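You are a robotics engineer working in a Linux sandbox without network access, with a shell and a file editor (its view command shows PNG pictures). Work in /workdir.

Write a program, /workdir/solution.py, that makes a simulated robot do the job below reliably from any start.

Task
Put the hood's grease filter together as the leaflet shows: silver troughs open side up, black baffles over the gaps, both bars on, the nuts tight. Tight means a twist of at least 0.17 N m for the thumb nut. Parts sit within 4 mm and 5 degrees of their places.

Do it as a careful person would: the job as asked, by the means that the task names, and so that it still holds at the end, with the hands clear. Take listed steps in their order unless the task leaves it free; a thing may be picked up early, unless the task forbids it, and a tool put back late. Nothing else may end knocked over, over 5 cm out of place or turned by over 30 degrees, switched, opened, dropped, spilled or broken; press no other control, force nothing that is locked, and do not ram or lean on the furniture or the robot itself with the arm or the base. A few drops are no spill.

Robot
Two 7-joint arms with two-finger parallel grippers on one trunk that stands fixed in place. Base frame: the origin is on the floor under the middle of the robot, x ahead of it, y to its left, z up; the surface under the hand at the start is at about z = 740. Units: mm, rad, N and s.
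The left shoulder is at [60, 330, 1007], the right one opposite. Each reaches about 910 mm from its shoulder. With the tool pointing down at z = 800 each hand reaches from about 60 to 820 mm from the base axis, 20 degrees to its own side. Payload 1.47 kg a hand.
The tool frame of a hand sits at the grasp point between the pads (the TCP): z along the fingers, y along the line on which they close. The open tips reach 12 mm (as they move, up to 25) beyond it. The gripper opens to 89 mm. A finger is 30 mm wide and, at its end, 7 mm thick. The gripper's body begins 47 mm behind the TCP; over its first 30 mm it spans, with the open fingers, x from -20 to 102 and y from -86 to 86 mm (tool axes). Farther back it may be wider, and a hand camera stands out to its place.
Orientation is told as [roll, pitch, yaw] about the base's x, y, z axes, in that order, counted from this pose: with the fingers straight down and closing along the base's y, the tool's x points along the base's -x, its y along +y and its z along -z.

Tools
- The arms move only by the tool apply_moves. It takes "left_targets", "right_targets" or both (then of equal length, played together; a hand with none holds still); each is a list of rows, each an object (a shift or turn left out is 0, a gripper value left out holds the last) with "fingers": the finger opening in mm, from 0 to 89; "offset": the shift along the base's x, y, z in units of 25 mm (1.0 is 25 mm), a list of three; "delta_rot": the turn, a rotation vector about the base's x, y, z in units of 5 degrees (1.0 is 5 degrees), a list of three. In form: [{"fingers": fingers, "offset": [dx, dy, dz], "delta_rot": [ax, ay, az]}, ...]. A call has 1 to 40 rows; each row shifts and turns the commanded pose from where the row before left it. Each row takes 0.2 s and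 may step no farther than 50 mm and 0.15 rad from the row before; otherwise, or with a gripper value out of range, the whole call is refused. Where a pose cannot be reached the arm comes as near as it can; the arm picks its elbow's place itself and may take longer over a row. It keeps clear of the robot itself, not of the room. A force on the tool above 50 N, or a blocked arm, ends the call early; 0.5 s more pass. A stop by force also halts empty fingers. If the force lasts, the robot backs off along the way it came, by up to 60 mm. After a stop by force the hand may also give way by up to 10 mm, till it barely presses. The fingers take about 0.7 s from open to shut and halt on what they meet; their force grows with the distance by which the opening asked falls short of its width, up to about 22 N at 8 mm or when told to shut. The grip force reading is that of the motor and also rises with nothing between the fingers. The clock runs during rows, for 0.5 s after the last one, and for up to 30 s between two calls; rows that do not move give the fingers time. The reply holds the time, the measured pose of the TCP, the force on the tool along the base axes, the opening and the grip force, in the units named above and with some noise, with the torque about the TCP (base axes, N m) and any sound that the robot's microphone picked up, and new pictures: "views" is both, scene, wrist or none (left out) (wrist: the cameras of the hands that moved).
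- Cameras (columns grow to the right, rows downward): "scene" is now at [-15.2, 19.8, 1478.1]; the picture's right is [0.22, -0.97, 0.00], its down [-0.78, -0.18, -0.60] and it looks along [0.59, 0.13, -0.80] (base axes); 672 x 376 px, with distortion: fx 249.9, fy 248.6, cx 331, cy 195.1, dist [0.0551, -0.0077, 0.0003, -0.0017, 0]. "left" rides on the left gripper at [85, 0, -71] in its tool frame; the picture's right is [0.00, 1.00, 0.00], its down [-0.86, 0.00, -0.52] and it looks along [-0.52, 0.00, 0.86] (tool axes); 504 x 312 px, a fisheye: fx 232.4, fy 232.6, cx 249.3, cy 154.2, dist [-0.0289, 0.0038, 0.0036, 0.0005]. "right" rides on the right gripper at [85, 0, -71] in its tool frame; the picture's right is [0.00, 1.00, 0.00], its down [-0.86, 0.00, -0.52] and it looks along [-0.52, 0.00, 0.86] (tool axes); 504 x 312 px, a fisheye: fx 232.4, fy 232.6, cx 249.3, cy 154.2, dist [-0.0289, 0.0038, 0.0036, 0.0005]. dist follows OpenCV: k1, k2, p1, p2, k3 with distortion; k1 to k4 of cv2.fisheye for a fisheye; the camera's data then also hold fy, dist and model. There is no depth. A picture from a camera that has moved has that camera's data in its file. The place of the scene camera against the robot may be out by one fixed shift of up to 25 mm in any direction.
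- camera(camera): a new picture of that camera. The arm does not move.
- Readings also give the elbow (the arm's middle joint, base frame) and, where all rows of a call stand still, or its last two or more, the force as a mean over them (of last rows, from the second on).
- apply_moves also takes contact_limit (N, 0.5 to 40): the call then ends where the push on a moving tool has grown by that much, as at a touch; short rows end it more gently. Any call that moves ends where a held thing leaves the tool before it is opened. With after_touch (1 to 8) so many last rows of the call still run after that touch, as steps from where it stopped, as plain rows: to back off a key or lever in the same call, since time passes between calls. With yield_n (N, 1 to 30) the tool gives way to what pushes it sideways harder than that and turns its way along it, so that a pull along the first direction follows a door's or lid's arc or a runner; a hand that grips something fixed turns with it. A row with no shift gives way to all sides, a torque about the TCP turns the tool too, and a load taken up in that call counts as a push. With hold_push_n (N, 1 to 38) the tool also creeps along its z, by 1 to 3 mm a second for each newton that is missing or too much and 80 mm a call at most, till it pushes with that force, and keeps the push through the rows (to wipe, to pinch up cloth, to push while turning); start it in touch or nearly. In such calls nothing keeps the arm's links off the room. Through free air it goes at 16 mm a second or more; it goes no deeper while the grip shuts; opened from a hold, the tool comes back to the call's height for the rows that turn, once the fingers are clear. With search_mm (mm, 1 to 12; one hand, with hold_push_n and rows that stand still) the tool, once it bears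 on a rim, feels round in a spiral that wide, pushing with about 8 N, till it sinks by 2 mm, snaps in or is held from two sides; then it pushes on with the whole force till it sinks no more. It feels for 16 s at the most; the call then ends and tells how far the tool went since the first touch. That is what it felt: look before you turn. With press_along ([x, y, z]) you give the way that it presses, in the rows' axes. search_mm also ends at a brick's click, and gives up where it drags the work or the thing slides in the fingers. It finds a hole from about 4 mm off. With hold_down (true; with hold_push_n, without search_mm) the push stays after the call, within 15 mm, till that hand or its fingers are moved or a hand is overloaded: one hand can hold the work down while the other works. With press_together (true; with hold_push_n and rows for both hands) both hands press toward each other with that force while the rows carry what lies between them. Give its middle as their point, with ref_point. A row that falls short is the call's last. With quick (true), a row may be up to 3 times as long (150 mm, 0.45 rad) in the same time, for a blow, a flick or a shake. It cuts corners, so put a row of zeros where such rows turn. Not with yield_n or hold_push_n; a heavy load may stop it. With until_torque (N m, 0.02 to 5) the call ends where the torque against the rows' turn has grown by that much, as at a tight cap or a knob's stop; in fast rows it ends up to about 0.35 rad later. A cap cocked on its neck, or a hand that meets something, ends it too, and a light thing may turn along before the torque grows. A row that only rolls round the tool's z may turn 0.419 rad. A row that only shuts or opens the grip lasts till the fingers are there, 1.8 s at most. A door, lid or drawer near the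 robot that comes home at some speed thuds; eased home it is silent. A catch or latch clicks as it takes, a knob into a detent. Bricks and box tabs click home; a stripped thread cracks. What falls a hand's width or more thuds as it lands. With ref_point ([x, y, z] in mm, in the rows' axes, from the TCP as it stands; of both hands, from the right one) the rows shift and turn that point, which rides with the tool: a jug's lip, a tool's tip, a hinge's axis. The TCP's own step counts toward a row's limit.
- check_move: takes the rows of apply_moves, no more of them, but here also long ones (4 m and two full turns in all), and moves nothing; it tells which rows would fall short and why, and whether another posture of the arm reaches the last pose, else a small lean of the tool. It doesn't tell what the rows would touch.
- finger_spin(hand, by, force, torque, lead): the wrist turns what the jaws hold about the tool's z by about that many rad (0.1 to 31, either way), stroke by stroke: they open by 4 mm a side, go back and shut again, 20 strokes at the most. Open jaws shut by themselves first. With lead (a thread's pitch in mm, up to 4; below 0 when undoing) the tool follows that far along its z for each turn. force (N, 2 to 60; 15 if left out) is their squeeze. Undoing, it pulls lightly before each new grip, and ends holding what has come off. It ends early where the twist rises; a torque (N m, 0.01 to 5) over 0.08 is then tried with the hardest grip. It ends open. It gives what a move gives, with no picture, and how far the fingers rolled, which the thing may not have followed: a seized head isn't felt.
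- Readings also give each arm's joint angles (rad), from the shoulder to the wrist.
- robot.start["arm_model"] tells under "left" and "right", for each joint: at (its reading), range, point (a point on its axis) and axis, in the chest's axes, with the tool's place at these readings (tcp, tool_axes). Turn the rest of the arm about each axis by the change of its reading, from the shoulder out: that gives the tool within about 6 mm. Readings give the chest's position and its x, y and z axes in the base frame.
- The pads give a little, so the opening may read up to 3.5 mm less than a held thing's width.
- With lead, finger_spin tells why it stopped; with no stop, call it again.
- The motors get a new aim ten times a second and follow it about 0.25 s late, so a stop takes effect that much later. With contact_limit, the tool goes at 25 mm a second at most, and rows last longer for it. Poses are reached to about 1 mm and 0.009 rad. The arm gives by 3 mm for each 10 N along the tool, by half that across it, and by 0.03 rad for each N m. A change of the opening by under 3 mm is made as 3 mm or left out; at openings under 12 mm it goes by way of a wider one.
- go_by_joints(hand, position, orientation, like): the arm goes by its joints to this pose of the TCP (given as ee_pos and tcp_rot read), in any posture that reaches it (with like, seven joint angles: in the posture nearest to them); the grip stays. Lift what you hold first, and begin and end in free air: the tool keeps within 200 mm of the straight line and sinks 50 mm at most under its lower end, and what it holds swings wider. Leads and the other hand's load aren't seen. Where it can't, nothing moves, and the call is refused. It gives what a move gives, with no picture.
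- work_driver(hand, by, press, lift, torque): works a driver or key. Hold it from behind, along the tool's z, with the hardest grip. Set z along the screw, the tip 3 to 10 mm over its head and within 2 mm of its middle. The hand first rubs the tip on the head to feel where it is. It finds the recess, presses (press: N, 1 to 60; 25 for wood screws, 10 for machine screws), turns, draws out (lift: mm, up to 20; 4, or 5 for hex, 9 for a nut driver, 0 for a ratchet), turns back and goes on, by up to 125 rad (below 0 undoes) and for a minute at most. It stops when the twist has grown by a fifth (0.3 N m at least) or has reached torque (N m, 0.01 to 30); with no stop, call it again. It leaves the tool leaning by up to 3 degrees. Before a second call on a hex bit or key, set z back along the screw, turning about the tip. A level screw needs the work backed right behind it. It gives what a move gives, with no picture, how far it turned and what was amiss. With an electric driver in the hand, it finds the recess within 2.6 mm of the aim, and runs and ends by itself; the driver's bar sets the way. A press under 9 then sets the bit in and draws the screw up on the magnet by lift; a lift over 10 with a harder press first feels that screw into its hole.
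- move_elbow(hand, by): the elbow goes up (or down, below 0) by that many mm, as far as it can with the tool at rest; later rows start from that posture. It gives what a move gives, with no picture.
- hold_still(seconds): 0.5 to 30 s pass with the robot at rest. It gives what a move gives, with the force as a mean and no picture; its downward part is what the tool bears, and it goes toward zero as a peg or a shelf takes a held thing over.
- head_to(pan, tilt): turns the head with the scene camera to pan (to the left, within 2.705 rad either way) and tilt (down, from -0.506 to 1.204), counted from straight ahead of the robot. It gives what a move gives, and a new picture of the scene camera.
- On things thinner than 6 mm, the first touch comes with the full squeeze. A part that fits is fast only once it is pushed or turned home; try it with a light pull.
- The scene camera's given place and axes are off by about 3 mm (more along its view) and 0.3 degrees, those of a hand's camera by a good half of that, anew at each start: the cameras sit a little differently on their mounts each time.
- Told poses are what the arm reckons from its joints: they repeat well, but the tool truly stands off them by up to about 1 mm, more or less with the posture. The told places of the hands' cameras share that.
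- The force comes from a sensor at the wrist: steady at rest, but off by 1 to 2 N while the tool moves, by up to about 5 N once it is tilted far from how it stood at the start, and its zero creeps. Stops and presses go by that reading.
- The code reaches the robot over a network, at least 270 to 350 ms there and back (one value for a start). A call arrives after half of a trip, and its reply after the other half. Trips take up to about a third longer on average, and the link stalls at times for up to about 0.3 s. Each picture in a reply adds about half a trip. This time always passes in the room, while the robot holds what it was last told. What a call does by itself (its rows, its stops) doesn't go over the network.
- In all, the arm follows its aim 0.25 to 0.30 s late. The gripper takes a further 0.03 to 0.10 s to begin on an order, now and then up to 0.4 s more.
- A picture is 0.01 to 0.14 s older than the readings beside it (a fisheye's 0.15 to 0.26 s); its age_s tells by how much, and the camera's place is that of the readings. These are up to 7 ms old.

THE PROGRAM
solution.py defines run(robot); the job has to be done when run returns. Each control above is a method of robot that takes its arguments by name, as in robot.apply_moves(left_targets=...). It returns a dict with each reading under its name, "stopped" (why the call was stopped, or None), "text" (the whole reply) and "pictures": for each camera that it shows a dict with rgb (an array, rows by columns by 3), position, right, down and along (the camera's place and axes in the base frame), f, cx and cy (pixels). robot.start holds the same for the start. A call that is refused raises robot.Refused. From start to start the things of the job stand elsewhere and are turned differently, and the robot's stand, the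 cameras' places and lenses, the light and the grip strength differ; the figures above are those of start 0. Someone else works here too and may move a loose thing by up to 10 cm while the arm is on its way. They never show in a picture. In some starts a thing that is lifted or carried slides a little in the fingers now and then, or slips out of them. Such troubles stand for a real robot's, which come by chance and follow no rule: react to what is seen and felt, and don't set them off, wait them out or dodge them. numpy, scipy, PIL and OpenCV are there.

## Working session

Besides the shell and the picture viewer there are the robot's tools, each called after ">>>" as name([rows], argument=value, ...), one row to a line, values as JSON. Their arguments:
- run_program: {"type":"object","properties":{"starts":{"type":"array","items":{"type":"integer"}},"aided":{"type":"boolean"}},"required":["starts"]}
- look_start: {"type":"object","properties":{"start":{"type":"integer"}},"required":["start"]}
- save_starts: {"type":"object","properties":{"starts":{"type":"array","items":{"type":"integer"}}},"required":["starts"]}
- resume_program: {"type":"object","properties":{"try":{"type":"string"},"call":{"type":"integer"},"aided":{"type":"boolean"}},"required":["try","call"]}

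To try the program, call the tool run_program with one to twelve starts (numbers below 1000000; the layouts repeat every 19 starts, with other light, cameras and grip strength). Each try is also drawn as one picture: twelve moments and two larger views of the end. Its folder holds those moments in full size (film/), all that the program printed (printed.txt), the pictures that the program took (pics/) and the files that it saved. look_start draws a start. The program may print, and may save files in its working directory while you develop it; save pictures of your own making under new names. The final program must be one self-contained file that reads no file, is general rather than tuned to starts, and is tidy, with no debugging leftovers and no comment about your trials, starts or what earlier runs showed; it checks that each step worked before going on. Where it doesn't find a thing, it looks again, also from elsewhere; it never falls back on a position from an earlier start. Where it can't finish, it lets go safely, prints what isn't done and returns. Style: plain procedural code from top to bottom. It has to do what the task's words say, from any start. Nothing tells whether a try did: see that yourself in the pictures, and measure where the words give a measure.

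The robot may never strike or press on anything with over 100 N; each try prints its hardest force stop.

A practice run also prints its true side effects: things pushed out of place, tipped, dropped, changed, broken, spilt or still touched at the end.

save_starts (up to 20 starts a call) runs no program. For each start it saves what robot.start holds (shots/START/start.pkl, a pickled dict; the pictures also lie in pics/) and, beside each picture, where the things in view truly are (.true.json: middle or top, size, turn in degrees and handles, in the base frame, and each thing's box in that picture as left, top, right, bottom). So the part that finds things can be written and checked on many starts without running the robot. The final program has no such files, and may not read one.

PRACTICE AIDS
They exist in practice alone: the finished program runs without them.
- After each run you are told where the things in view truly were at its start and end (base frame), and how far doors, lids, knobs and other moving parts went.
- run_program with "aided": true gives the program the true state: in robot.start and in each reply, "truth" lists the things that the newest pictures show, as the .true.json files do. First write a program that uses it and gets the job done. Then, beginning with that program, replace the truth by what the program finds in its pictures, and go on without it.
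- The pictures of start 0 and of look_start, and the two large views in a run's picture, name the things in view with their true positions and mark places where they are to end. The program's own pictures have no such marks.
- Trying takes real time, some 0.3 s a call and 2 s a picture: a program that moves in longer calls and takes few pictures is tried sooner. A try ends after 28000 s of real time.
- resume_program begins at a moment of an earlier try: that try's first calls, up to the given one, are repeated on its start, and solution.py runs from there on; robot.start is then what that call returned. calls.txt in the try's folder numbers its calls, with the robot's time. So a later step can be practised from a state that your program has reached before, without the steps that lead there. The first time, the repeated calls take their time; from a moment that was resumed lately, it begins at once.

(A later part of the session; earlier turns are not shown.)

>>> run_program(starts=[190,209,193,212,204,207,192,194,201,203,198,199], aided=false)

```text
start 190: the program ran to its end; ended at 1712 s after 645 calls; force stops 0; side effects: none; picture: runs/035_start190/film.png
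truly, at the start (base frame, mm): filter frame middle [611.0, 87.0, 759.0], turned 93.0 degrees; silver trough middle [544.0, 354.0, 756.0], turned 1.0 degrees; silver trough middle [854.0, 432.0, 748.0], turned 177.0 degrees; silver trough middle [664.0, 357.0, 756.0], turned 1.0 degrees; silver trough middle [724.0, 358.0, 756.0], turned 1.0 degrees; silver trough middle [784.0, 359.0, 756.0], turned 1.0 degrees; black baffle middle [608.0, -185.0, 755.0], turned 2.0 degrees; black baffle middle [668.0, -183.0, 755.0], turned 2.0 degrees; black baffle middle [728.0, -181.0, 755.0], turned 2.0 degrees; black baffle middle [788.0, -180.0, 755.0], turned 2.0 degrees; clamp bar middle [666.0, 495.0, 759.0], turned 1.0 degrees; clamp bar middle [678.0, -321.0, 759.0], turned 2.0 degrees; thumb nut middle [559.0, -99.0, 755.0], turned 116.0 degrees; thumb nut middle [505.0, -157.0, 751.0], turned 136.0 degrees; thumb nut middle [543.0, -236.0, 755.0], turned 80.0 degrees; thumb nut middle [509.0, -322.0, 749.0], turned 71.0 degrees
truly, at the end (base frame, mm): filter frame middle [593.0, 86.0, 759.0], turned 94.0 degrees; silver trough middle [586.0, 182.0, 752.0], turned 94.0 degrees; silver trough middle [600.0, -10.0, 752.0], turned 94.0 degrees; silver trough middle [589.0, 134.0, 752.0], turned 94.0 degrees; silver trough middle [593.0, 86.0, 752.0], turned 94.0 degrees; silver trough middle [596.0, 39.0, 752.0], turned 94.0 degrees; black baffle middle [599.0, 14.0, 757.0], turned -86.0 degrees; black baffle middle [595.0, 61.0, 757.0], turned -86.0 degrees; black baffle middle [592.0, 111.0, 757.0], turned -86.0 degrees; black baffle middle [588.0, 159.0, 757.0], turned 94.0 degrees; clamp bar middle [677.0, 92.0, 775.0], turned -86.0 degrees; clamp bar middle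 [508.0, 80.0, 775.0], turned 94.0 degrees; thumb nut middle [517.0, -43.0, 777.0], turned -176.0 degrees; thumb nut middle [500.0, 203.0, 777.0], turned 54.0 degrees; thumb nut middle [687.0, -31.0, 777.0], turned 177.0 degrees; thumb nut middle [669.0, 215.0, 777.0], turned 98.0 degrees
Setback: the fingers did not get hold of the trough
The filter is assembled and its nuts are tight.

start 209: the program ran to its end; ended at 1726 s after 612 calls; force stops 0; side effects: none; picture: runs/035_start209/film.png
truly, at the start (base frame, mm): filter frame middle [611.0, 87.0, 759.0], turned 93.0 degrees; silver trough middle [544.0, 354.0, 756.0], turned 1.0 degrees; silver trough middle [854.0, 432.0, 748.0], turned 177.0 degrees; silver trough middle [664.0, 357.0, 756.0], turned 1.0 degrees; silver trough middle [724.0, 358.0, 756.0], turned 1.0 degrees; silver trough middle [784.0, 359.0, 756.0], turned 1.0 degrees; black baffle middle [608.0, -185.0, 755.0], turned 2.0 degrees; black baffle middle [668.0, -183.0, 755.0], turned 2.0 degrees; black baffle middle [728.0, -181.0, 755.0], turned 2.0 degrees; black baffle middle [788.0, -180.0, 755.0], turned 2.0 degrees; clamp bar middle [666.0, 495.0, 759.0], turned 1.0 degrees; clamp bar middle [678.0, -321.0, 759.0], turned 2.0 degrees; thumb nut middle [559.0, -99.0, 755.0], turned 116.0 degrees; thumb nut middle [505.0, -157.0, 751.0], turned 136.0 degrees; thumb nut middle [543.0, -236.0, 755.0], turned 80.0 degrees; thumb nut middle [509.0, -322.0, 749.0], turned 71.0 degrees
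truly, at the end (base frame, mm): filter frame middle [596.0, 82.0, 759.0], turned 94.0 degrees; silver trough middle [590.0, 178.0, 752.0], turned 94.0 degrees; silver trough middle [602.0, -13.0, 752.0], turned 94.0 degrees; silver trough middle [593.0, 130.0, 752.0], turned 94.0 degrees; silver trough middle [596.0, 82.0, 752.0], turned 94.0 degrees; silver trough middle [599.0, 34.0, 752.0], turned 94.0 degrees; black baffle middle [601.0, 9.0, 757.0], turned -86.0 degrees; black baffle middle [598.0, 57.0, 757.0], turned -86.0 degrees; black baffle middle [595.0, 104.0, 757.0], turned -86.0 degrees; black baffle middle [592.0, 152.0, 757.0], turned 94.0 degrees; clamp bar middle [681.0, 87.0, 775.0], turned -86.0 degrees; clamp bar middle [511.0, 77.0, 775.0], turned 94.0 degrees; thumb nut middle [503.0, 199.0, 777.0], turned -177.0 degrees; thumb nut middle [673.0, 210.0, 777.0], turned 45.0 degrees; thumb nut middle [519.0, -46.0, 777.0], turned 86.0 degrees; thumb nut middle [689.0, -35.0, 777.0], turned 11.0 degrees
The filter is assembled and its nuts are tight.

start 193: the program ran to its end; ended at 1794 s after 643 calls; force stops 0; side effects: none; picture: runs/035_start193/film.png
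truly, at the start (base frame, mm): filter frame middle [682.0, 91.0, 759.0], turned -84.0 degrees; silver trough middle [605.0, 365.0, 756.0], turned 0.0 degrees; silver trough middle [665.0, 365.0, 756.0], turned 0.0 degrees; silver trough middle [725.0, 365.0, 756.0], turned 0.0 degrees; silver trough middle [785.0, 365.0, 756.0], turned 0.0 degrees; silver trough middle [851.0, 442.0, 756.0], turned 15.0 degrees; black baffle middle [646.0, -183.0, 755.0], turned 0.0 degrees; black baffle middle [706.0, -182.0, 755.0], turned 0.0 degrees; black baffle middle [766.0, -182.0, 755.0], turned 0.0 degrees; black baffle middle [826.0, -181.0, 755.0], turned 0.0 degrees; clamp bar middle [627.0, 510.0, 759.0], turned -175.0 degrees; clamp bar middle [770.0, -323.0, 759.0], turned 175.0 degrees; thumb nut middle [586.0, -103.0, 755.0], turned -90.0 degrees; thumb nut middle [897.0, -230.0, 747.0], turned 94.0 degrees; thumb nut middle [573.0, -190.0, 755.0], turned -46.0 degrees; thumb nut middle [587.0, -268.0, 755.0], turned -90.0 degrees
truly, at the end (base frame, mm): filter frame middle [675.0, 90.0, 759.0], turned -84.0 degrees; silver trough middle [664.0, 185.0, 752.0], turned 96.0 degrees; silver trough middle [669.0, 137.0, 752.0], turned 96.0 degrees; silver trough middle [674.0, 89.0, 752.0], turned 96.0 degrees; silver trough middle [679.0, 42.0, 752.0], turned 96.0 degrees; silver trough middle [685.0, -6.0, 752.0], turned 96.0 degrees; black baffle middle [682.0, 17.0, 757.0], turned -84.0 degrees; black baffle middle [677.0, 64.0, 757.0], turned -84.0 degrees; black baffle middle [666.0, 161.0, 757.0], turned 96.0 degrees; black baffle middle [672.0, 113.0, 757.0], turned -84.0 degrees; clamp bar middle [759.0, 98.0, 775.0], turned 96.0 degrees; clamp bar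 middle [590.0, 81.0, 775.0], turned -84.0 degrees; thumb nut middle [577.0, 203.0, 777.0], turned -143.0 degrees; thumb nut middle [746.0, 221.0, 777.0], turned 41.0 degrees; thumb nut middle [773.0, -23.0, 777.0], turned 18.0 degrees; thumb nut middle [604.0, -42.0, 777.0], turned -100.0 degrees
The filter is assembled and its nuts are tight.

start 212: the program ran to its end; ended at 2111 s after 826 calls; force stops 0; side effects: none; picture: runs/035_start212/film.png
truly, at the start (base frame, mm): filter frame middle [682.0, 91.0, 759.0], turned -84.0 degrees; silver trough middle [605.0, 365.0, 756.0], turned 0.0 degrees; silver trough middle [665.0, 365.0, 756.0], turned 0.0 degrees; silver trough middle [725.0, 365.0, 756.0], turned 0.0 degrees; silver trough middle [785.0, 365.0, 756.0], turned 0.0 degrees; silver trough middle [851.0, 442.0, 756.0], turned 15.0 degrees; black baffle middle [646.0, -183.0, 755.0], turned 0.0 degrees; black baffle middle [706.0, -182.0, 755.0], turned 0.0 degrees; black baffle middle [766.0, -182.0, 755.0], turned 0.0 degrees; black baffle middle [826.0, -181.0, 755.0], turned 0.0 degrees; clamp bar middle [627.0, 510.0, 759.0], turned -175.0 degrees; clamp bar middle [770.0, -323.0, 759.0], turned 175.0 degrees; thumb nut middle [586.0, -103.0, 755.0], turned -90.0 degrees; thumb nut middle [897.0, -230.0, 747.0], turned 94.0 degrees; thumb nut middle [573.0, -190.0, 755.0], turned -46.0 degrees; thumb nut middle [587.0, -268.0, 755.0], turned -90.0 degrees
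truly, at the end (base frame, mm): filter frame middle [677.0, 91.0, 759.0], turned -83.0 degrees; silver trough middle [665.0, 187.0, 752.0], turned 97.0 degrees; silver trough middle [671.0, 139.0, 752.0], turned 97.0 degrees; silver trough middle [676.0, 90.0, 752.0], turned 97.0 degrees; silver trough middle [682.0, 43.0, 752.0], turned 97.0 degrees; silver trough middle [688.0, -5.0, 752.0], turned 97.0 degrees; black baffle middle [685.0, 18.0, 757.0], turned -83.0 degrees; black baffle middle [679.0, 66.0, 757.0], turned -83.0 degrees; black baffle middle [668.0, 163.0, 757.0], turned 97.0 degrees; black baffle middle [674.0, 114.0, 757.0], turned -83.0 degrees; clamp bar middle [762.0, 102.0, 775.0], turned 97.0 degrees; clamp bar middle [593.0, 81.0, 775.0], turned -83.0 degrees; thumb nut middle [578.0, 203.0, 777.0], turned -7.0 degrees; thumb nut middle [747.0, 223.0, 777.0], turned -9.0 degrees; thumb nut middle [776.0, -21.0, 777.0], turned -69.0 degrees; thumb nut middle [608.0, -41.0, 777.0], turned -128.0 degrees
Setback: the fingers did not get hold of the nut
Setback: the left arm was stopped: stopped in row 4 (left hand): the held thing left the tool; the commanded pose is now the measured one
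Setback: the left arm was stopped: stopped in row 4 (left hand): the held thing left the tool; the commanded pose is now the measured one
The filter is assembled and its nuts are tight.

start 204: the program ran to its end; ended at 2626 s after 1500 calls; force stops 0; side effects: filter cover3 on the floor; picture: runs/035_start204/film.png
truly, at the start (base frame, mm): filter frame middle [658.0, 43.0, 759.0], turned -88.0 degrees; silver trough middle [535.0, 319.0, 756.0], turned -2.0 degrees; silver trough middle [595.0, 317.0, 756.0], turned -2.0 degrees; silver trough middle [655.0, 315.0, 756.0], turned -2.0 degrees; silver trough middle [714.0, 313.0, 756.0], turned -2.0 degrees; silver trough middle [774.0, 311.0, 756.0], turned -2.0 degrees; black baffle middle [615.0, -235.0, 755.0], turned 0.0 degrees; black baffle middle [675.0, -235.0, 755.0], turned 0.0 degrees; black baffle middle [735.0, -235.0, 755.0], turned 0.0 degrees; black baffle middle [812.0, -208.0, 755.0], turned -176.0 degrees; clamp bar middle [664.0, 453.0, 759.0], turned -2.0 degrees; clamp bar middle [680.0, -373.0, 759.0], turned 0.0 degrees; thumb nut middle [512.0, -170.0, 751.0], turned 94.0 degrees; thumb nut middle [500.0, -229.0, 752.0], turned 94.0 degrees; thumb nut middle [535.0, -276.0, 755.0], turned 136.0 degrees; thumb nut middle [511.0, -336.0, 749.0], turned 153.0 degrees
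truly, at the end (base frame, mm): filter frame middle [614.0, 51.0, 759.0], turned -88.0 degrees; silver trough middle [611.0, 147.0, 752.0], turned 92.0 degrees; silver trough middle [613.0, 99.0, 752.0], turned 92.0 degrees; silver trough middle [615.0, 51.0, 752.0], turned 92.0 degrees; silver trough middle [616.0, 3.0, 752.0], turned 92.0 degrees; silver trough middle [619.0, -45.0, 752.0], turned 92.0 degrees; black baffle middle [617.0, -21.0, 757.0], turned -88.0 degrees; black baffle middle [615.0, 26.0, 757.0], turned -88.0 degrees; black baffle middle [614.0, 75.0, 757.0], turned -88.0 degrees; clamp bar middle [664.0, 453.0, 759.0], turned -2.0 degrees; clamp bar middle [680.0, -373.0, 759.0], turned 0.0 degrees; thumb nut middle [512.0, -170.0, 751.0], turned 94.0 degrees; thumb nut middle [500.0, -229.0, 752.0], turned 94.0 degrees; thumb nut middle [535.0, -276.0, 755.0], turned 136.0 degrees; thumb nut middle [511.0, -336.0, 749.0], turned 153.0 degrees; trough board middle [660.0, 345.0, 744.0], turned -92.0 degrees
Setback: the right arm was stopped: stopped in row 4 (right hand): the held thing left the tool; the commanded pose is now the measured one
Setback: the right arm was stopped: stopped in row 6 (right hand): the held thing left the tool; the commanded pose is now the measured one
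Setback: the baffle could not be set down
Setback: the fingers did not get hold of the baffle
Setback: the left arm was stopped: stopped in row 4 (left hand): the held thing left the tool; the commanded pose is now the measured one
Setback: the fingers did not get hold of the baffle
Setback: the baffle is no longer where it was
Setback: the fingers met something on their way to the baffle
Setback: the baffle is not where it was seen
Setback: the baffle is not where it was seen
Setback: the baffle is not where it was seen
Setback: the baffle is not where it was seen
Setback: the baffle is not where it was seen
Setback: the baffle is not where it was seen
Setback: the baffle is not where it was seen
Setback: the baffle is not where it was seen
Setback: the baffle is not where it was seen
Setback: the baffle is not where it was seen
Setback: the baffle is not where it was seen
Setback: the baffle is not where it was seen
Setback: the baffle is not where it was seen
Setback: the baffle is not where it was seen
Setback: the baffle is not where it was seen
Setback: the baffle is not where it was seen
Not fitted: 1 x baffle, 2 x bar, 4 x nut

start 207: the program ran to its end; ended at 3725 s after 1688 calls; force stops 0; side effects: none; picture: runs/035_start207/film.png
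truly, at the start (base frame, mm): filter frame middle [640.0, 140.0, 759.0], turned -90.0 degrees; silver trough middle [517.0, 396.0, 756.0], turned -150.0 degrees; silver trough middle [615.0, 415.0, 756.0], turned 0.0 degrees; silver trough middle [662.0, 397.0, 756.0], turned -178.0 degrees; silver trough middle [735.0, 415.0, 756.0], turned 0.0 degrees; silver trough middle [795.0, 415.0, 756.0], turned 0.0 degrees; black baffle middle [601.0, -137.0, 755.0], turned -2.0 degrees; black baffle middle [661.0, -139.0, 755.0], turned -2.0 degrees; black baffle middle [721.0, -141.0, 755.0], turned -2.0 degrees; black baffle middle [781.0, -143.0, 755.0], turned -2.0 degrees; clamp bar middle [680.0, 553.0, 759.0], turned 0.0 degrees; clamp bar middle [661.0, -277.0, 759.0], turned -2.0 degrees; thumb nut middle [539.0, -32.0, 755.0], turned -92.0 degrees; thumb nut middle [537.0, -93.0, 755.0], turned 9.0 degrees; thumb nut middle [509.0, -173.0, 755.0], turned 122.0 degrees; thumb nut middle [517.0, -220.0, 755.0], turned 88.0 degrees
truly, at the end (base frame, mm): filter frame middle [595.0, 149.0, 759.0], turned -86.0 degrees; silver trough middle [589.0, 244.0, 752.0], turned -86.0 degrees; silver trough middle [602.0, 53.0, 752.0], turned 94.0 degrees; silver trough middle [592.0, 196.0, 752.0], turned -86.0 degrees; silver trough middle [595.0, 149.0, 752.0], turned 94.0 degrees; silver trough middle [599.0, 101.0, 752.0], turned 94.0 degrees; black baffle middle [600.0, 76.0, 757.0], turned -86.0 degrees; black baffle middle [591.0, 221.0, 757.0], turned 94.0 degrees; black baffle middle [594.0, 174.0, 757.0], turned 94.0 degrees; black baffle middle [597.0, 125.0, 757.0], turned 94.0 degrees; clamp bar middle [680.0, 154.0, 775.0], turned -86.0 degrees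; clamp bar middle [510.0, 144.0, 775.0], turned 94.0 degrees; thumb nut middle [672.0, 277.0, 777.0], turned -143.0 degrees; thumb nut middle [502.0, 266.0, 777.0], turned 21.0 degrees; thumb nut middle [509.0, -173.0, 755.0], turned 122.0 degrees; thumb nut middle [518.0, 21.0, 777.0], turned 82.0 degrees
Setback: the fingers met something on their way to the trough
Setback: the nut does not find its stud
Setback: the nut does not get tight
Setback: the left arm falls short of its aim
Setback: the nut is not where it was seen
Setback: the nut is not where it was seen
Setback: the nut is not where it was seen
Setback: the nut is not where it was seen
Setback: the nut is not where it was seen
Setback: the nut is not where it was seen
Setback: the nut is not where it was seen
Setback: the nut is not where it was seen
Setback: the nut is not where it was seen
Setback: the nut is not where it was seen
Setback: the nut is not where it was seen
Setback: the nut is not where it was seen
Setback: the nut is not where it was seen
Setback: the nut is not where it was seen
Setback: the nut is not where it was seen
Setback: the nut is not where it was seen
Setback: the nut is not where it was seen
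Setback: the nut is not where it was seen
Setback: the nut is not where it was seen
Setback: the nut is not where it was seen
Not fitted: 1 x nut

start 192: the program ran to its end; ended at 1624 s after 603 calls; force stops 0; side effects: none; picture: runs/035_start192/film.png
truly, at the start (base frame, mm): filter frame middle [655.0, 10.0, 759.0], turned 163.0 degrees; silver trough middle [525.0, 279.0, 756.0], turned -1.0 degrees; silver trough middle [585.0, 278.0, 756.0], turned -1.0 degrees; silver trough middle [645.0, 277.0, 756.0], turned -1.0 degrees; silver trough middle [705.0, 277.0, 756.0], turned -1.0 degrees; silver trough middle [765.0, 276.0, 756.0], turned -1.0 degrees; black baffle middle [602.0, -259.0, 755.0], turned 1.0 degrees; black baffle middle [662.0, -257.0, 755.0], turned 1.0 degrees; black baffle middle [736.0, -236.0, 755.0], turned -177.0 degrees; black baffle middle [782.0, -254.0, 755.0], turned 1.0 degrees; clamp bar middle [728.0, 404.0, 759.0], turned 176.0 degrees; clamp bar middle [522.0, -388.0, 759.0], turned 0.0 degrees; thumb nut middle [546.0, -171.0, 755.0], turned -15.0 degrees; thumb nut middle [507.0, -165.0, 755.0], turned -149.0 degrees; thumb nut middle [507.0, -228.0, 755.0], turned -93.0 degrees; thumb nut middle [539.0, -276.0, 755.0], turned -32.0 degrees
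truly, at the end (base frame, mm): filter frame middle [648.0, 4.0, 759.0], turned 163.0 degrees; silver trough middle [739.0, -24.0, 752.0], turned -17.0 degrees; silver trough middle [693.0, -10.0, 752.0], turned -17.0 degrees; silver trough middle [647.0, 5.0, 752.0], turned -17.0 degrees; silver trough middle [601.0, 18.0, 752.0], turned -17.0 degrees; silver trough middle [557.0, 33.0, 752.0], turned -17.0 degrees; black baffle middle [716.0, -17.0, 757.0], turned -17.0 degrees; black baffle middle [670.0, -3.0, 757.0], turned -17.0 degrees; black baffle middle [624.0, 12.0, 757.0], turned 163.0 degrees; black baffle middle [579.0, 25.0, 757.0], turned -17.0 degrees; clamp bar middle [673.0, 86.0, 775.0], turned 163.0 degrees; clamp bar middle [623.0, -77.0, 775.0], turned -17.0 degrees; thumb nut middle [790.0, 49.0, 777.0], turned -25.0 degrees; thumb nut middle [505.0, -41.0, 777.0], turned 95.0 degrees; thumb nut middle [740.0, -113.0, 777.0], turned -116.0 degrees; thumb nut middle [555.0, 121.0, 777.0], turned 78.0 degrees
The filter is assembled and its nuts are tight.

start 194: the program ran to its end; ended at 1884 s after 969 calls; force stops 0; side effects: none; picture: runs/035_start194/film.png
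truly, at the start (base frame, mm): filter frame middle [629.0, 41.0, 759.0], turned -170.0 degrees; silver trough middle [502.0, 320.0, 756.0], turned -1.0 degrees; silver trough middle [562.0, 320.0, 756.0], turned -1.0 degrees; silver trough middle [622.0, 319.0, 756.0], turned -1.0 degrees; silver trough middle [797.0, 377.0, 753.0], turned 2.0 degrees; silver trough middle [742.0, 318.0, 756.0], turned -1.0 degrees; black baffle middle [538.0, -240.0, 755.0], turned 8.0 degrees; black baffle middle [597.0, -232.0, 755.0], turned 8.0 degrees; black baffle middle [657.0, -224.0, 755.0], turned 8.0 degrees; black baffle middle [725.0, -217.0, 755.0], turned -176.0 degrees; clamp bar middle [628.0, 457.0, 759.0], turned -1.0 degrees; clamp bar middle [621.0, -368.0, 759.0], turned 8.0 degrees; thumb nut middle [459.0, -180.0, 755.0], turned -30.0 degrees; thumb nut middle [475.0, -223.0, 755.0], turned -82.0 degrees; thumb nut middle [494.0, -283.0, 755.0], turned -165.0 degrees; thumb nut middle [453.0, -372.0, 751.0], turned 11.0 degrees
truly, at the end (base frame, mm): filter frame middle [550.0, 26.0, 759.0], turned -170.0 degrees; silver trough middle [645.0, 43.0, 752.0], turned 10.0 degrees; silver trough middle [598.0, 34.0, 752.0], turned 10.0 degrees; silver trough middle [551.0, 26.0, 752.0], turned 10.0 degrees; silver trough middle [456.0, 9.0, 752.0], turned 10.0 degrees; silver trough middle [503.0, 18.0, 752.0], turned 10.0 degrees; black baffle middle [622.0, 39.0, 757.0], turned 10.0 degrees; black baffle middle [575.0, 31.0, 757.0], turned 10.0 degrees; black baffle middle [615.0, -136.0, 764.0], turned 6.0 degrees; black baffle middle [528.0, 23.0, 757.0], turned -170.0 degrees; clamp bar middle [628.0, 457.0, 759.0], turned -1.0 degrees; clamp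 bar middle [621.0, -368.0, 759.0], turned 8.0 degrees; thumb nut middle [459.0, -180.0, 755.0], turned -30.0 degrees; thumb nut middle [475.0, -223.0, 755.0], turned -82.0 degrees; thumb nut middle [494.0, -283.0, 755.0], turned -165.0 degrees; thumb nut middle [452.0, -372.0, 751.0], turned 11.0 degrees
Setback: the right arm was stopped: stopped in row 6 (right hand): the held thing left the tool; the commanded pose is now the measured one
Setback: the baffle is not where it was seen
Setback: the baffle is not where it was seen
Setback: the baffle is not where it was seen
Setback: the baffle is not where it was seen
Setback: the baffle is not where it was seen
Setback: the baffle is not where it was seen
Setback: the baffle is not where it was seen
Setback: the baffle is not where it was seen
Setback: the baffle is not where it was seen
Setback: the baffle is not where it was seen
Setback: the baffle is not where it was seen
Setback: the baffle is not where it was seen
Setback: the baffle is not where it was seen
Setback: the baffle is not where it was seen
Setback: the baffle is not where it was seen
Setback: the baffle is not where it was seen
Setback: the baffle is not where it was seen
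Setback: the baffle is not where it was seen
Setback: the baffle is not where it was seen
Setback: the baffle is not where it was seen
Setback: the baffle is not where it was seen
Setback: the baffle is not where it was seen
Setback: the baffle is not where it was seen
Not fitted: 1 x baffle, 2 x bar, 4 x nut

start 201: the program ran to its end; ended at 1876 s after 726 calls; force stops 0; side effects: none; picture: runs/035_start201/film.png
truly, at the start (base frame, mm): filter frame middle [620.0, 1.0, 759.0], turned -173.0 degrees; silver trough middle [505.0, 315.0, 756.0], turned 0.0 degrees; silver trough middle [565.0, 315.0, 756.0], turned 0.0 degrees; silver trough middle [625.0, 315.0, 756.0], turned 0.0 degrees; silver trough middle [685.0, 315.0, 756.0], turned 0.0 degrees; silver trough middle [745.0, 315.0, 756.0], turned 0.0 degrees; black baffle middle [559.0, -238.0, 755.0], turned 0.0 degrees; black baffle middle [619.0, -238.0, 755.0], turned 0.0 degrees; black baffle middle [679.0, -238.0, 755.0], turned 0.0 degrees; black baffle middle [739.0, -238.0, 755.0], turned 0.0 degrees; clamp bar middle [630.0, 453.0, 759.0], turned 0.0 degrees; clamp bar middle [624.0, -376.0, 759.0], turned 0.0 degrees; thumb nut middle [467.0, -283.0, 755.0], turned -171.0 degrees; thumb nut middle [792.0, -344.0, 751.0], turned 86.0 degrees; thumb nut middle [792.0, -243.0, 751.0], turned 123.0 degrees; thumb nut middle [471.0, -179.0, 755.0], turned -60.0 degrees
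truly, at the end (base frame, mm): filter frame middle [615.0, 0.0, 759.0], turned -173.0 degrees; silver trough middle [710.0, 10.0, 752.0], turned 7.0 degrees; silver trough middle [663.0, 4.0, 752.0], turned 7.0 degrees; silver trough middle [615.0, -1.0, 752.0], turned 7.0 degrees; silver trough middle [567.0, -7.0, 752.0], turned 7.0 degrees; silver trough middle [521.0, -12.0, 752.0], turned 7.0 degrees; black baffle middle [686.0, 8.0, 757.0], turned 6.0 degrees; black baffle middle [638.0, 3.0, 757.0], turned 7.0 degrees; black baffle middle [591.0, -3.0, 757.0], turned 7.0 degrees; black baffle middle [545.0, -10.0, 757.0], turned 7.0 degrees; clamp bar middle [606.0, 84.0, 775.0], turned 7.0 degrees; clamp bar middle [626.0, -85.0, 775.0], turned 7.0 degrees; thumb nut middle [747.0, -70.0, 777.0], turned -120.0 degrees; thumb nut middle [728.0, 98.0, 777.0], turned 57.0 degrees; thumb nut middle [483.0, 70.0, 777.0], turned 49.0 degrees; thumb nut middle [503.0, -99.0, 777.0], turned -26.0 degrees
Setback: the right arm was stopped: stopped in row 6 (right hand): the held thing left the tool; the commanded pose is now the measured one
Setback: the right arm was stopped: stopped in row 3 (right hand): the held thing left the tool; the commanded pose is now the measured one
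The filter is assembled and its nuts are tight.

start 203: the program ran to its end; ended at 1930 s after 725 calls; force stops 0; side effects: none; picture: runs/035_start203/film.png
truly, at the start (base frame, mm): filter frame middle [613.0, 25.0, 759.0], turned 179.0 degrees; silver trough middle [485.0, 275.0, 756.0], turned -2.0 degrees; silver trough middle [545.0, 274.0, 756.0], turned -2.0 degrees; silver trough middle [605.0, 272.0, 756.0], turned -2.0 degrees; silver trough middle [665.0, 270.0, 756.0], turned -2.0 degrees; silver trough middle [725.0, 269.0, 756.0], turned -2.0 degrees; black baffle middle [550.0, -232.0, 755.0], turned -3.0 degrees; black baffle middle [610.0, -235.0, 755.0], turned -3.0 degrees; black baffle middle [670.0, -238.0, 755.0], turned -3.0 degrees; black baffle middle [730.0, -242.0, 755.0], turned -3.0 degrees; clamp bar middle [613.0, 410.0, 759.0], turned -2.0 degrees; clamp bar middle [607.0, -373.0, 759.0], turned -3.0 degrees; thumb nut middle [500.0, -295.0, 755.0], turned 100.0 degrees; thumb nut middle [787.0, -205.0, 750.0], turned 80.0 degrees; thumb nut middle [453.0, -128.0, 751.0], turned -104.0 degrees; thumb nut middle [460.0, -201.0, 755.0], turned 123.0 degrees
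truly, at the end (base frame, mm): filter frame middle [610.0, 23.0, 759.0], turned 178.0 degrees; silver trough middle [706.0, 21.0, 752.0], turned -2.0 degrees; silver trough middle [658.0, 23.0, 752.0], turned -2.0 degrees; silver trough middle [610.0, 23.0, 752.0], turned -2.0 degrees; silver trough middle [562.0, 24.0, 752.0], turned -2.0 degrees; silver trough middle [515.0, 26.0, 752.0], turned -2.0 degrees; black baffle middle [682.0, 21.0, 757.0], turned -2.0 degrees; black baffle middle [635.0, 23.0, 757.0], turned -2.0 degrees; black baffle middle [588.0, 24.0, 757.0], turned -2.0 degrees; black baffle middle [538.0, 26.0, 757.0], turned -2.0 degrees; clamp bar middle [613.0, 108.0, 775.0], turned -2.0 degrees; clamp bar middle [608.0, -61.0, 775.0], turned -2.0 degrees; thumb nut middle [731.0, -65.0, 777.0], turned -148.0 degrees; thumb nut middle [736.0, 105.0, 777.0], turned 10.0 degrees; thumb nut middle [485.0, -58.0, 777.0], turned -160.0 degrees; thumb nut middle [490.0, 112.0, 777.0], turned -166.0 degrees
Setback: the trough is no longer where it was
Setback: the right arm was stopped: stopped in row 3 (right hand): the held thing left the tool; the commanded pose is now the measured one
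Setback: the right arm was stopped: stopped in row 6 (right hand): the held thing left the tool; the commanded pose is now the measured one
Setback: the right arm was stopped: stopped in row 4 (right hand): the held thing left the tool; the commanded pose is now the measured one
The filter is assembled and its nuts are tight.

start 198: the program ran to its end; ended at 3131 s after 1280 calls; force stops 4, the hardest at 50 N; side effects: none; picture: runs/035_start198/film.png
truly, at the start (base frame, mm): filter frame middle [582.0, 44.0, 759.0], turned -7.0 degrees; silver trough middle [454.0, 329.0, 752.0], turned 0.0 degrees; silver trough middle [550.0, 286.0, 756.0], turned 3.0 degrees; silver trough middle [625.0, 315.0, 756.0], turned 0.0 degrees; silver trough middle [685.0, 315.0, 756.0], turned 0.0 degrees; silver trough middle [765.0, 265.0, 756.0], turned 176.0 degrees; black baffle middle [565.0, -235.0, 755.0], turned 0.0 degrees; black baffle middle [625.0, -235.0, 755.0], turned 0.0 degrees; black baffle middle [685.0, -235.0, 755.0], turned 0.0 degrees; black baffle middle [745.0, -235.0, 755.0], turned 0.0 degrees; clamp bar middle [630.0, 453.0, 759.0], turned 0.0 degrees; clamp bar middle [630.0, -373.0, 759.0], turned 0.0 degrees; thumb nut middle [459.0, -120.0, 747.0], turned -118.0 degrees; thumb nut middle [473.0, -230.0, 755.0], turned -126.0 degrees; thumb nut middle [463.0, -293.0, 751.0], turned 168.0 degrees; thumb nut middle [509.0, -156.0, 755.0], turned 57.0 degrees
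truly, at the end (base frame, mm): filter frame middle [580.0, 42.0, 759.0], turned -6.0 degrees; silver trough middle [676.0, 31.0, 752.0], turned -6.0 degrees; silver trough middle [628.0, 36.0, 752.0], turned -6.0 degrees; silver trough middle [580.0, 42.0, 752.0], turned -6.0 degrees; silver trough middle [533.0, 47.0, 752.0], turned -6.0 degrees; silver trough middle [484.0, 52.0, 752.0], turned -6.0 degrees; black baffle middle [603.0, 40.0, 757.0], turned -6.0 degrees; black baffle middle [558.0, 45.0, 757.0], turned -6.0 degrees; black baffle middle [509.0, 50.0, 757.0], turned -6.0 degrees; black baffle middle [652.0, 34.0, 757.0], turned 174.0 degrees; clamp bar middle [590.0, 126.0, 775.0], turned -6.0 degrees; clamp bar middle [572.0, -42.0, 775.0], turned -6.0 degrees; thumb nut middle [449.0, -30.0, 777.0], turned -126.0 degrees; thumb nut middle [694.0, -56.0, 777.0], turned -61.0 degrees; thumb nut middle [382.0, -55.0, 747.0], turned -100.0 degrees; thumb nut middle [467.0, 139.0, 777.0], turned 20.0 degrees
Setback: the trough could not be set down
Setback: the right arm falls short of its aim
Setback: the left arm was stopped: stopped in row 27 (left hand): the force on the tool passed its limit at 50 N (the readings are from after the stop); the commanded pose is now the measured one
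Setback: the nut is not where it was seen
Setback: the left arm was stopped: stopped in row 27 (left hand): the force on the tool passed its limit at 50 N (the readings are from after the stop); the commanded pose is now the measured one
Setback: the nut is not where it was seen
Setback: the nut is no longer where it was
Setback: the left arm was stopped: stopped in row 27 (left hand): the force on the tool passed its limit at 50 N (the readings are from after the stop); the commanded pose is now the measured one
Setback: the nut is no longer where it was
Setback: the fingers did not get hold of the nut
Setback: the left arm was stopped: stopped in row 27 (left hand): the force on the tool passed its limit at 50 N (the readings are from after the stop); the commanded pose is now the measured one
Setback: the nut is no longer where it was
Setback: the fingers did not get hold of the nut
Setback: the nut is not where it was seen
Setback: the nut is no longer where it was
Setback: the fingers did not get hold of the nut
Setback: the nut is not where it was seen
Setback: the nut is no longer where it was
Setback: the fingers did not get hold of the nut
Setback: the nut is not where it was seen
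Setback: the nut is no longer where it was
Setback: the nut is no longer where it was
Setback: the nut is not where it was seen
Setback: the nut is no longer where it was
Not fitted: 1 x nut

start 199: the program ran to its end; ended at 2017 s after 773 calls; force stops 0; side effects: none; picture: runs/035_start199/film.png
truly, at the start (base frame, mm): filter frame middle [608.0, -64.0, 759.0], turned -92.0 degrees; silver trough middle [470.0, 208.0, 756.0], turned 4.0 degrees; silver trough middle [530.0, 213.0, 756.0], turned 4.0 degrees; silver trough middle [590.0, 217.0, 756.0], turned 4.0 degrees; silver trough middle [649.0, 222.0, 756.0], turned 4.0 degrees; silver trough middle [709.0, 227.0, 756.0], turned 4.0 degrees; black baffle middle [557.0, -328.0, 755.0], turned -3.0 degrees; black baffle middle [617.0, -331.0, 755.0], turned -3.0 degrees; black baffle middle [677.0, -334.0, 755.0], turned -3.0 degrees; black baffle middle [737.0, -337.0, 755.0], turned -3.0 degrees; clamp bar middle [646.0, 353.0, 759.0], turned -1.0 degrees; clamp bar middle [615.0, -469.0, 759.0], turned -3.0 degrees; thumb nut middle [485.0, -234.0, 755.0], turned 10.0 degrees; thumb nut middle [444.0, -288.0, 752.0], turned -84.0 degrees; thumb nut middle [517.0, -307.0, 755.0], turned -92.0 degrees; thumb nut middle [493.0, -410.0, 755.0], turned -93.0 degrees
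truly, at the end (base frame, mm): filter frame middle [604.0, -66.0, 759.0], turned -92.0 degrees; silver trough middle [608.0, 29.0, 752.0], turned 87.0 degrees; silver trough middle [606.0, -19.0, 752.0], turned 88.0 degrees; silver trough middle [604.0, -67.0, 752.0], turned 88.0 degrees; silver trough middle [600.0, -163.0, 752.0], turned -92.0 degrees; silver trough middle [602.0, -115.0, 752.0], turned -92.0 degrees; black baffle middle [601.0, -138.0, 757.0], turned 87.0 degrees; black baffle middle [603.0, -91.0, 757.0], turned -93.0 degrees; black baffle middle [605.0, -43.0, 757.0], turned -93.0 degrees; black baffle middle [607.0, 6.0, 757.0], turned -92.0 degrees; clamp bar middle [520.0, -63.0, 775.0], turned -92.0 degrees; clamp bar middle [688.0, -70.0, 775.0], turned 87.0 degrees; thumb nut middle [683.0, -193.0, 777.0], turned 114.0 degrees; thumb nut middle [694.0, 53.0, 777.0], turned -66.0 degrees; thumb nut middle [524.0, 60.0, 777.0], turned 4.0 degrees; thumb nut middle [514.0, -186.0, 777.0], turned -123.0 degrees
Setback: the fingers did not get hold of the trough
Setback: the right arm was stopped: stopped in row 4 (right hand): the held thing left the tool; the commanded pose is now the measured one
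Setback: the right arm was stopped: stopped in row 4 (right hand): the held thing left the tool; the commanded pose is now the measured one
Setback: the nut could not be set down
The filter is assembled and its nuts are tight.
```

```bash
cd /workdir && ls && ls src && wc -l src/*
```

```text
__pycache__
aid.py
an10.py
an11.py
an12.py
an13.py
an14.py
an15.py
an4.py
an8.py
an9.py
build.sh
calib_dims.py
cam.py
crop.py
dbg.py
dev.py
ds.py
ed.py
ends.py
exp1.py
exp10.py
exp11.py
exp12.py
exp13.py
exp14.py
exp15.py
exp2.py
exp3.py
exp4.py
exp5.py
exp6.py
exp7.py
exp8.py
exp9.py
final.sh
lib0.py
list_truth.py
mont.py
pics
rep.py
runs
shots
solution.py
src
start0
sv.py
t1.py
t10.py
t11.py
t12.py
t13.py
t14.py
t15.py
t16.py
t17.py
t18.py
t19.py
t2.py
t20.py
t21.py
t22.py
t23.py
t24.py
t25.py
t3.py
t4.py
t5.py
t6.py
t7.py
t8.py
t9.py
tap2.py
tapstat.py
tmp
up.py
10_base.py
20_models.py
30_pictures.py
40_fit.py
50_search.py
60_arm.py
70_know.py
80_grip.py
90_job.py
   81 src/10_base.py
  161 src/20_models.py
   67 src/30_pictures.py
  120 src/40_fit.py
  188 src/50_search.py
  208 src/60_arm.py
  195 src/70_know.py
  239 src/80_grip.py
  307 src/90_job.py
 1566 total
```

```bash
cd /workdir && ls runs | tail -50; ls runs/035_start204 runs/035_start194; cat runs/035_start204/printed.txt | head -60
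```

```text
025_start49
025_start51
025_start52
025_start57
026_start12
026_start16
026_start17
027_start17
028_start10
028_start18
029_start100
029_start101
029_start102
029_start103
029_start104
029_start105
029_start106
029_start107
029_start110
029_start111
029_start112
029_start113
030_start1003
030_start108
030_start109
030_start114
030_start115
030_start116
030_start117
030_start118
030_start2011
030_start3023
030_start4049
030_start5077
031_start114
032_start114
033_start103
034_start105
035_start190
035_start192
035_start193
035_start194
035_start198
035_start199
035_start201
035_start203
035_start204
035_start207
035_start209
035_start212
runs/035_start194:
calls.txt
film
film.png
log.txt
pics
printed.txt
solution.py

runs/035_start204:
calls.txt
film
film.png
log.txt
pics
printed.txt
solution.py
Setback: the right arm was stopped: stopped in row 4 (right hand): the held thing left the tool; the commanded pose is now the measured one
Setback: the right arm was stopped: stopped in row 6 (right hand): the held thing left the tool; the commanded pose is now the measured one
Setback: the baffle could not be set down
Setback: the fingers did not get hold of the baffle
Setback: the left arm was stopped: stopped in row 4 (left hand): the held thing left the tool; the commanded pose is now the measured one
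Setback: the fingers did not get hold of the baffle
Setback: the baffle is no longer where it was
Setback: the fingers met something on their way to the baffle
Setback: the baffle is not where it was seen
Setback: the baffle is not where it was seen
Setback: the baffle is not where it was seen
Setback: the baffle is not where it was seen
Setback: the baffle is not where it was seen
Setback: the baffle is not where it was seen
Setback: the baffle is not where it was seen
Setback: the baffle is not where it was seen
Setback: the baffle is not where it was seen
Setback: the baffle is not where it was seen
Setback: the baffle is not where it was seen
Setback: the baffle is not where it was seen
Setback: the baffle is not where it was seen
Setback: the baffle is not where it was seen
Setback: the baffle is not where it was seen
Setback: the baffle is not where it was seen
Not fitted: 1 x baffle, 2 x bar, 4 x nut
```

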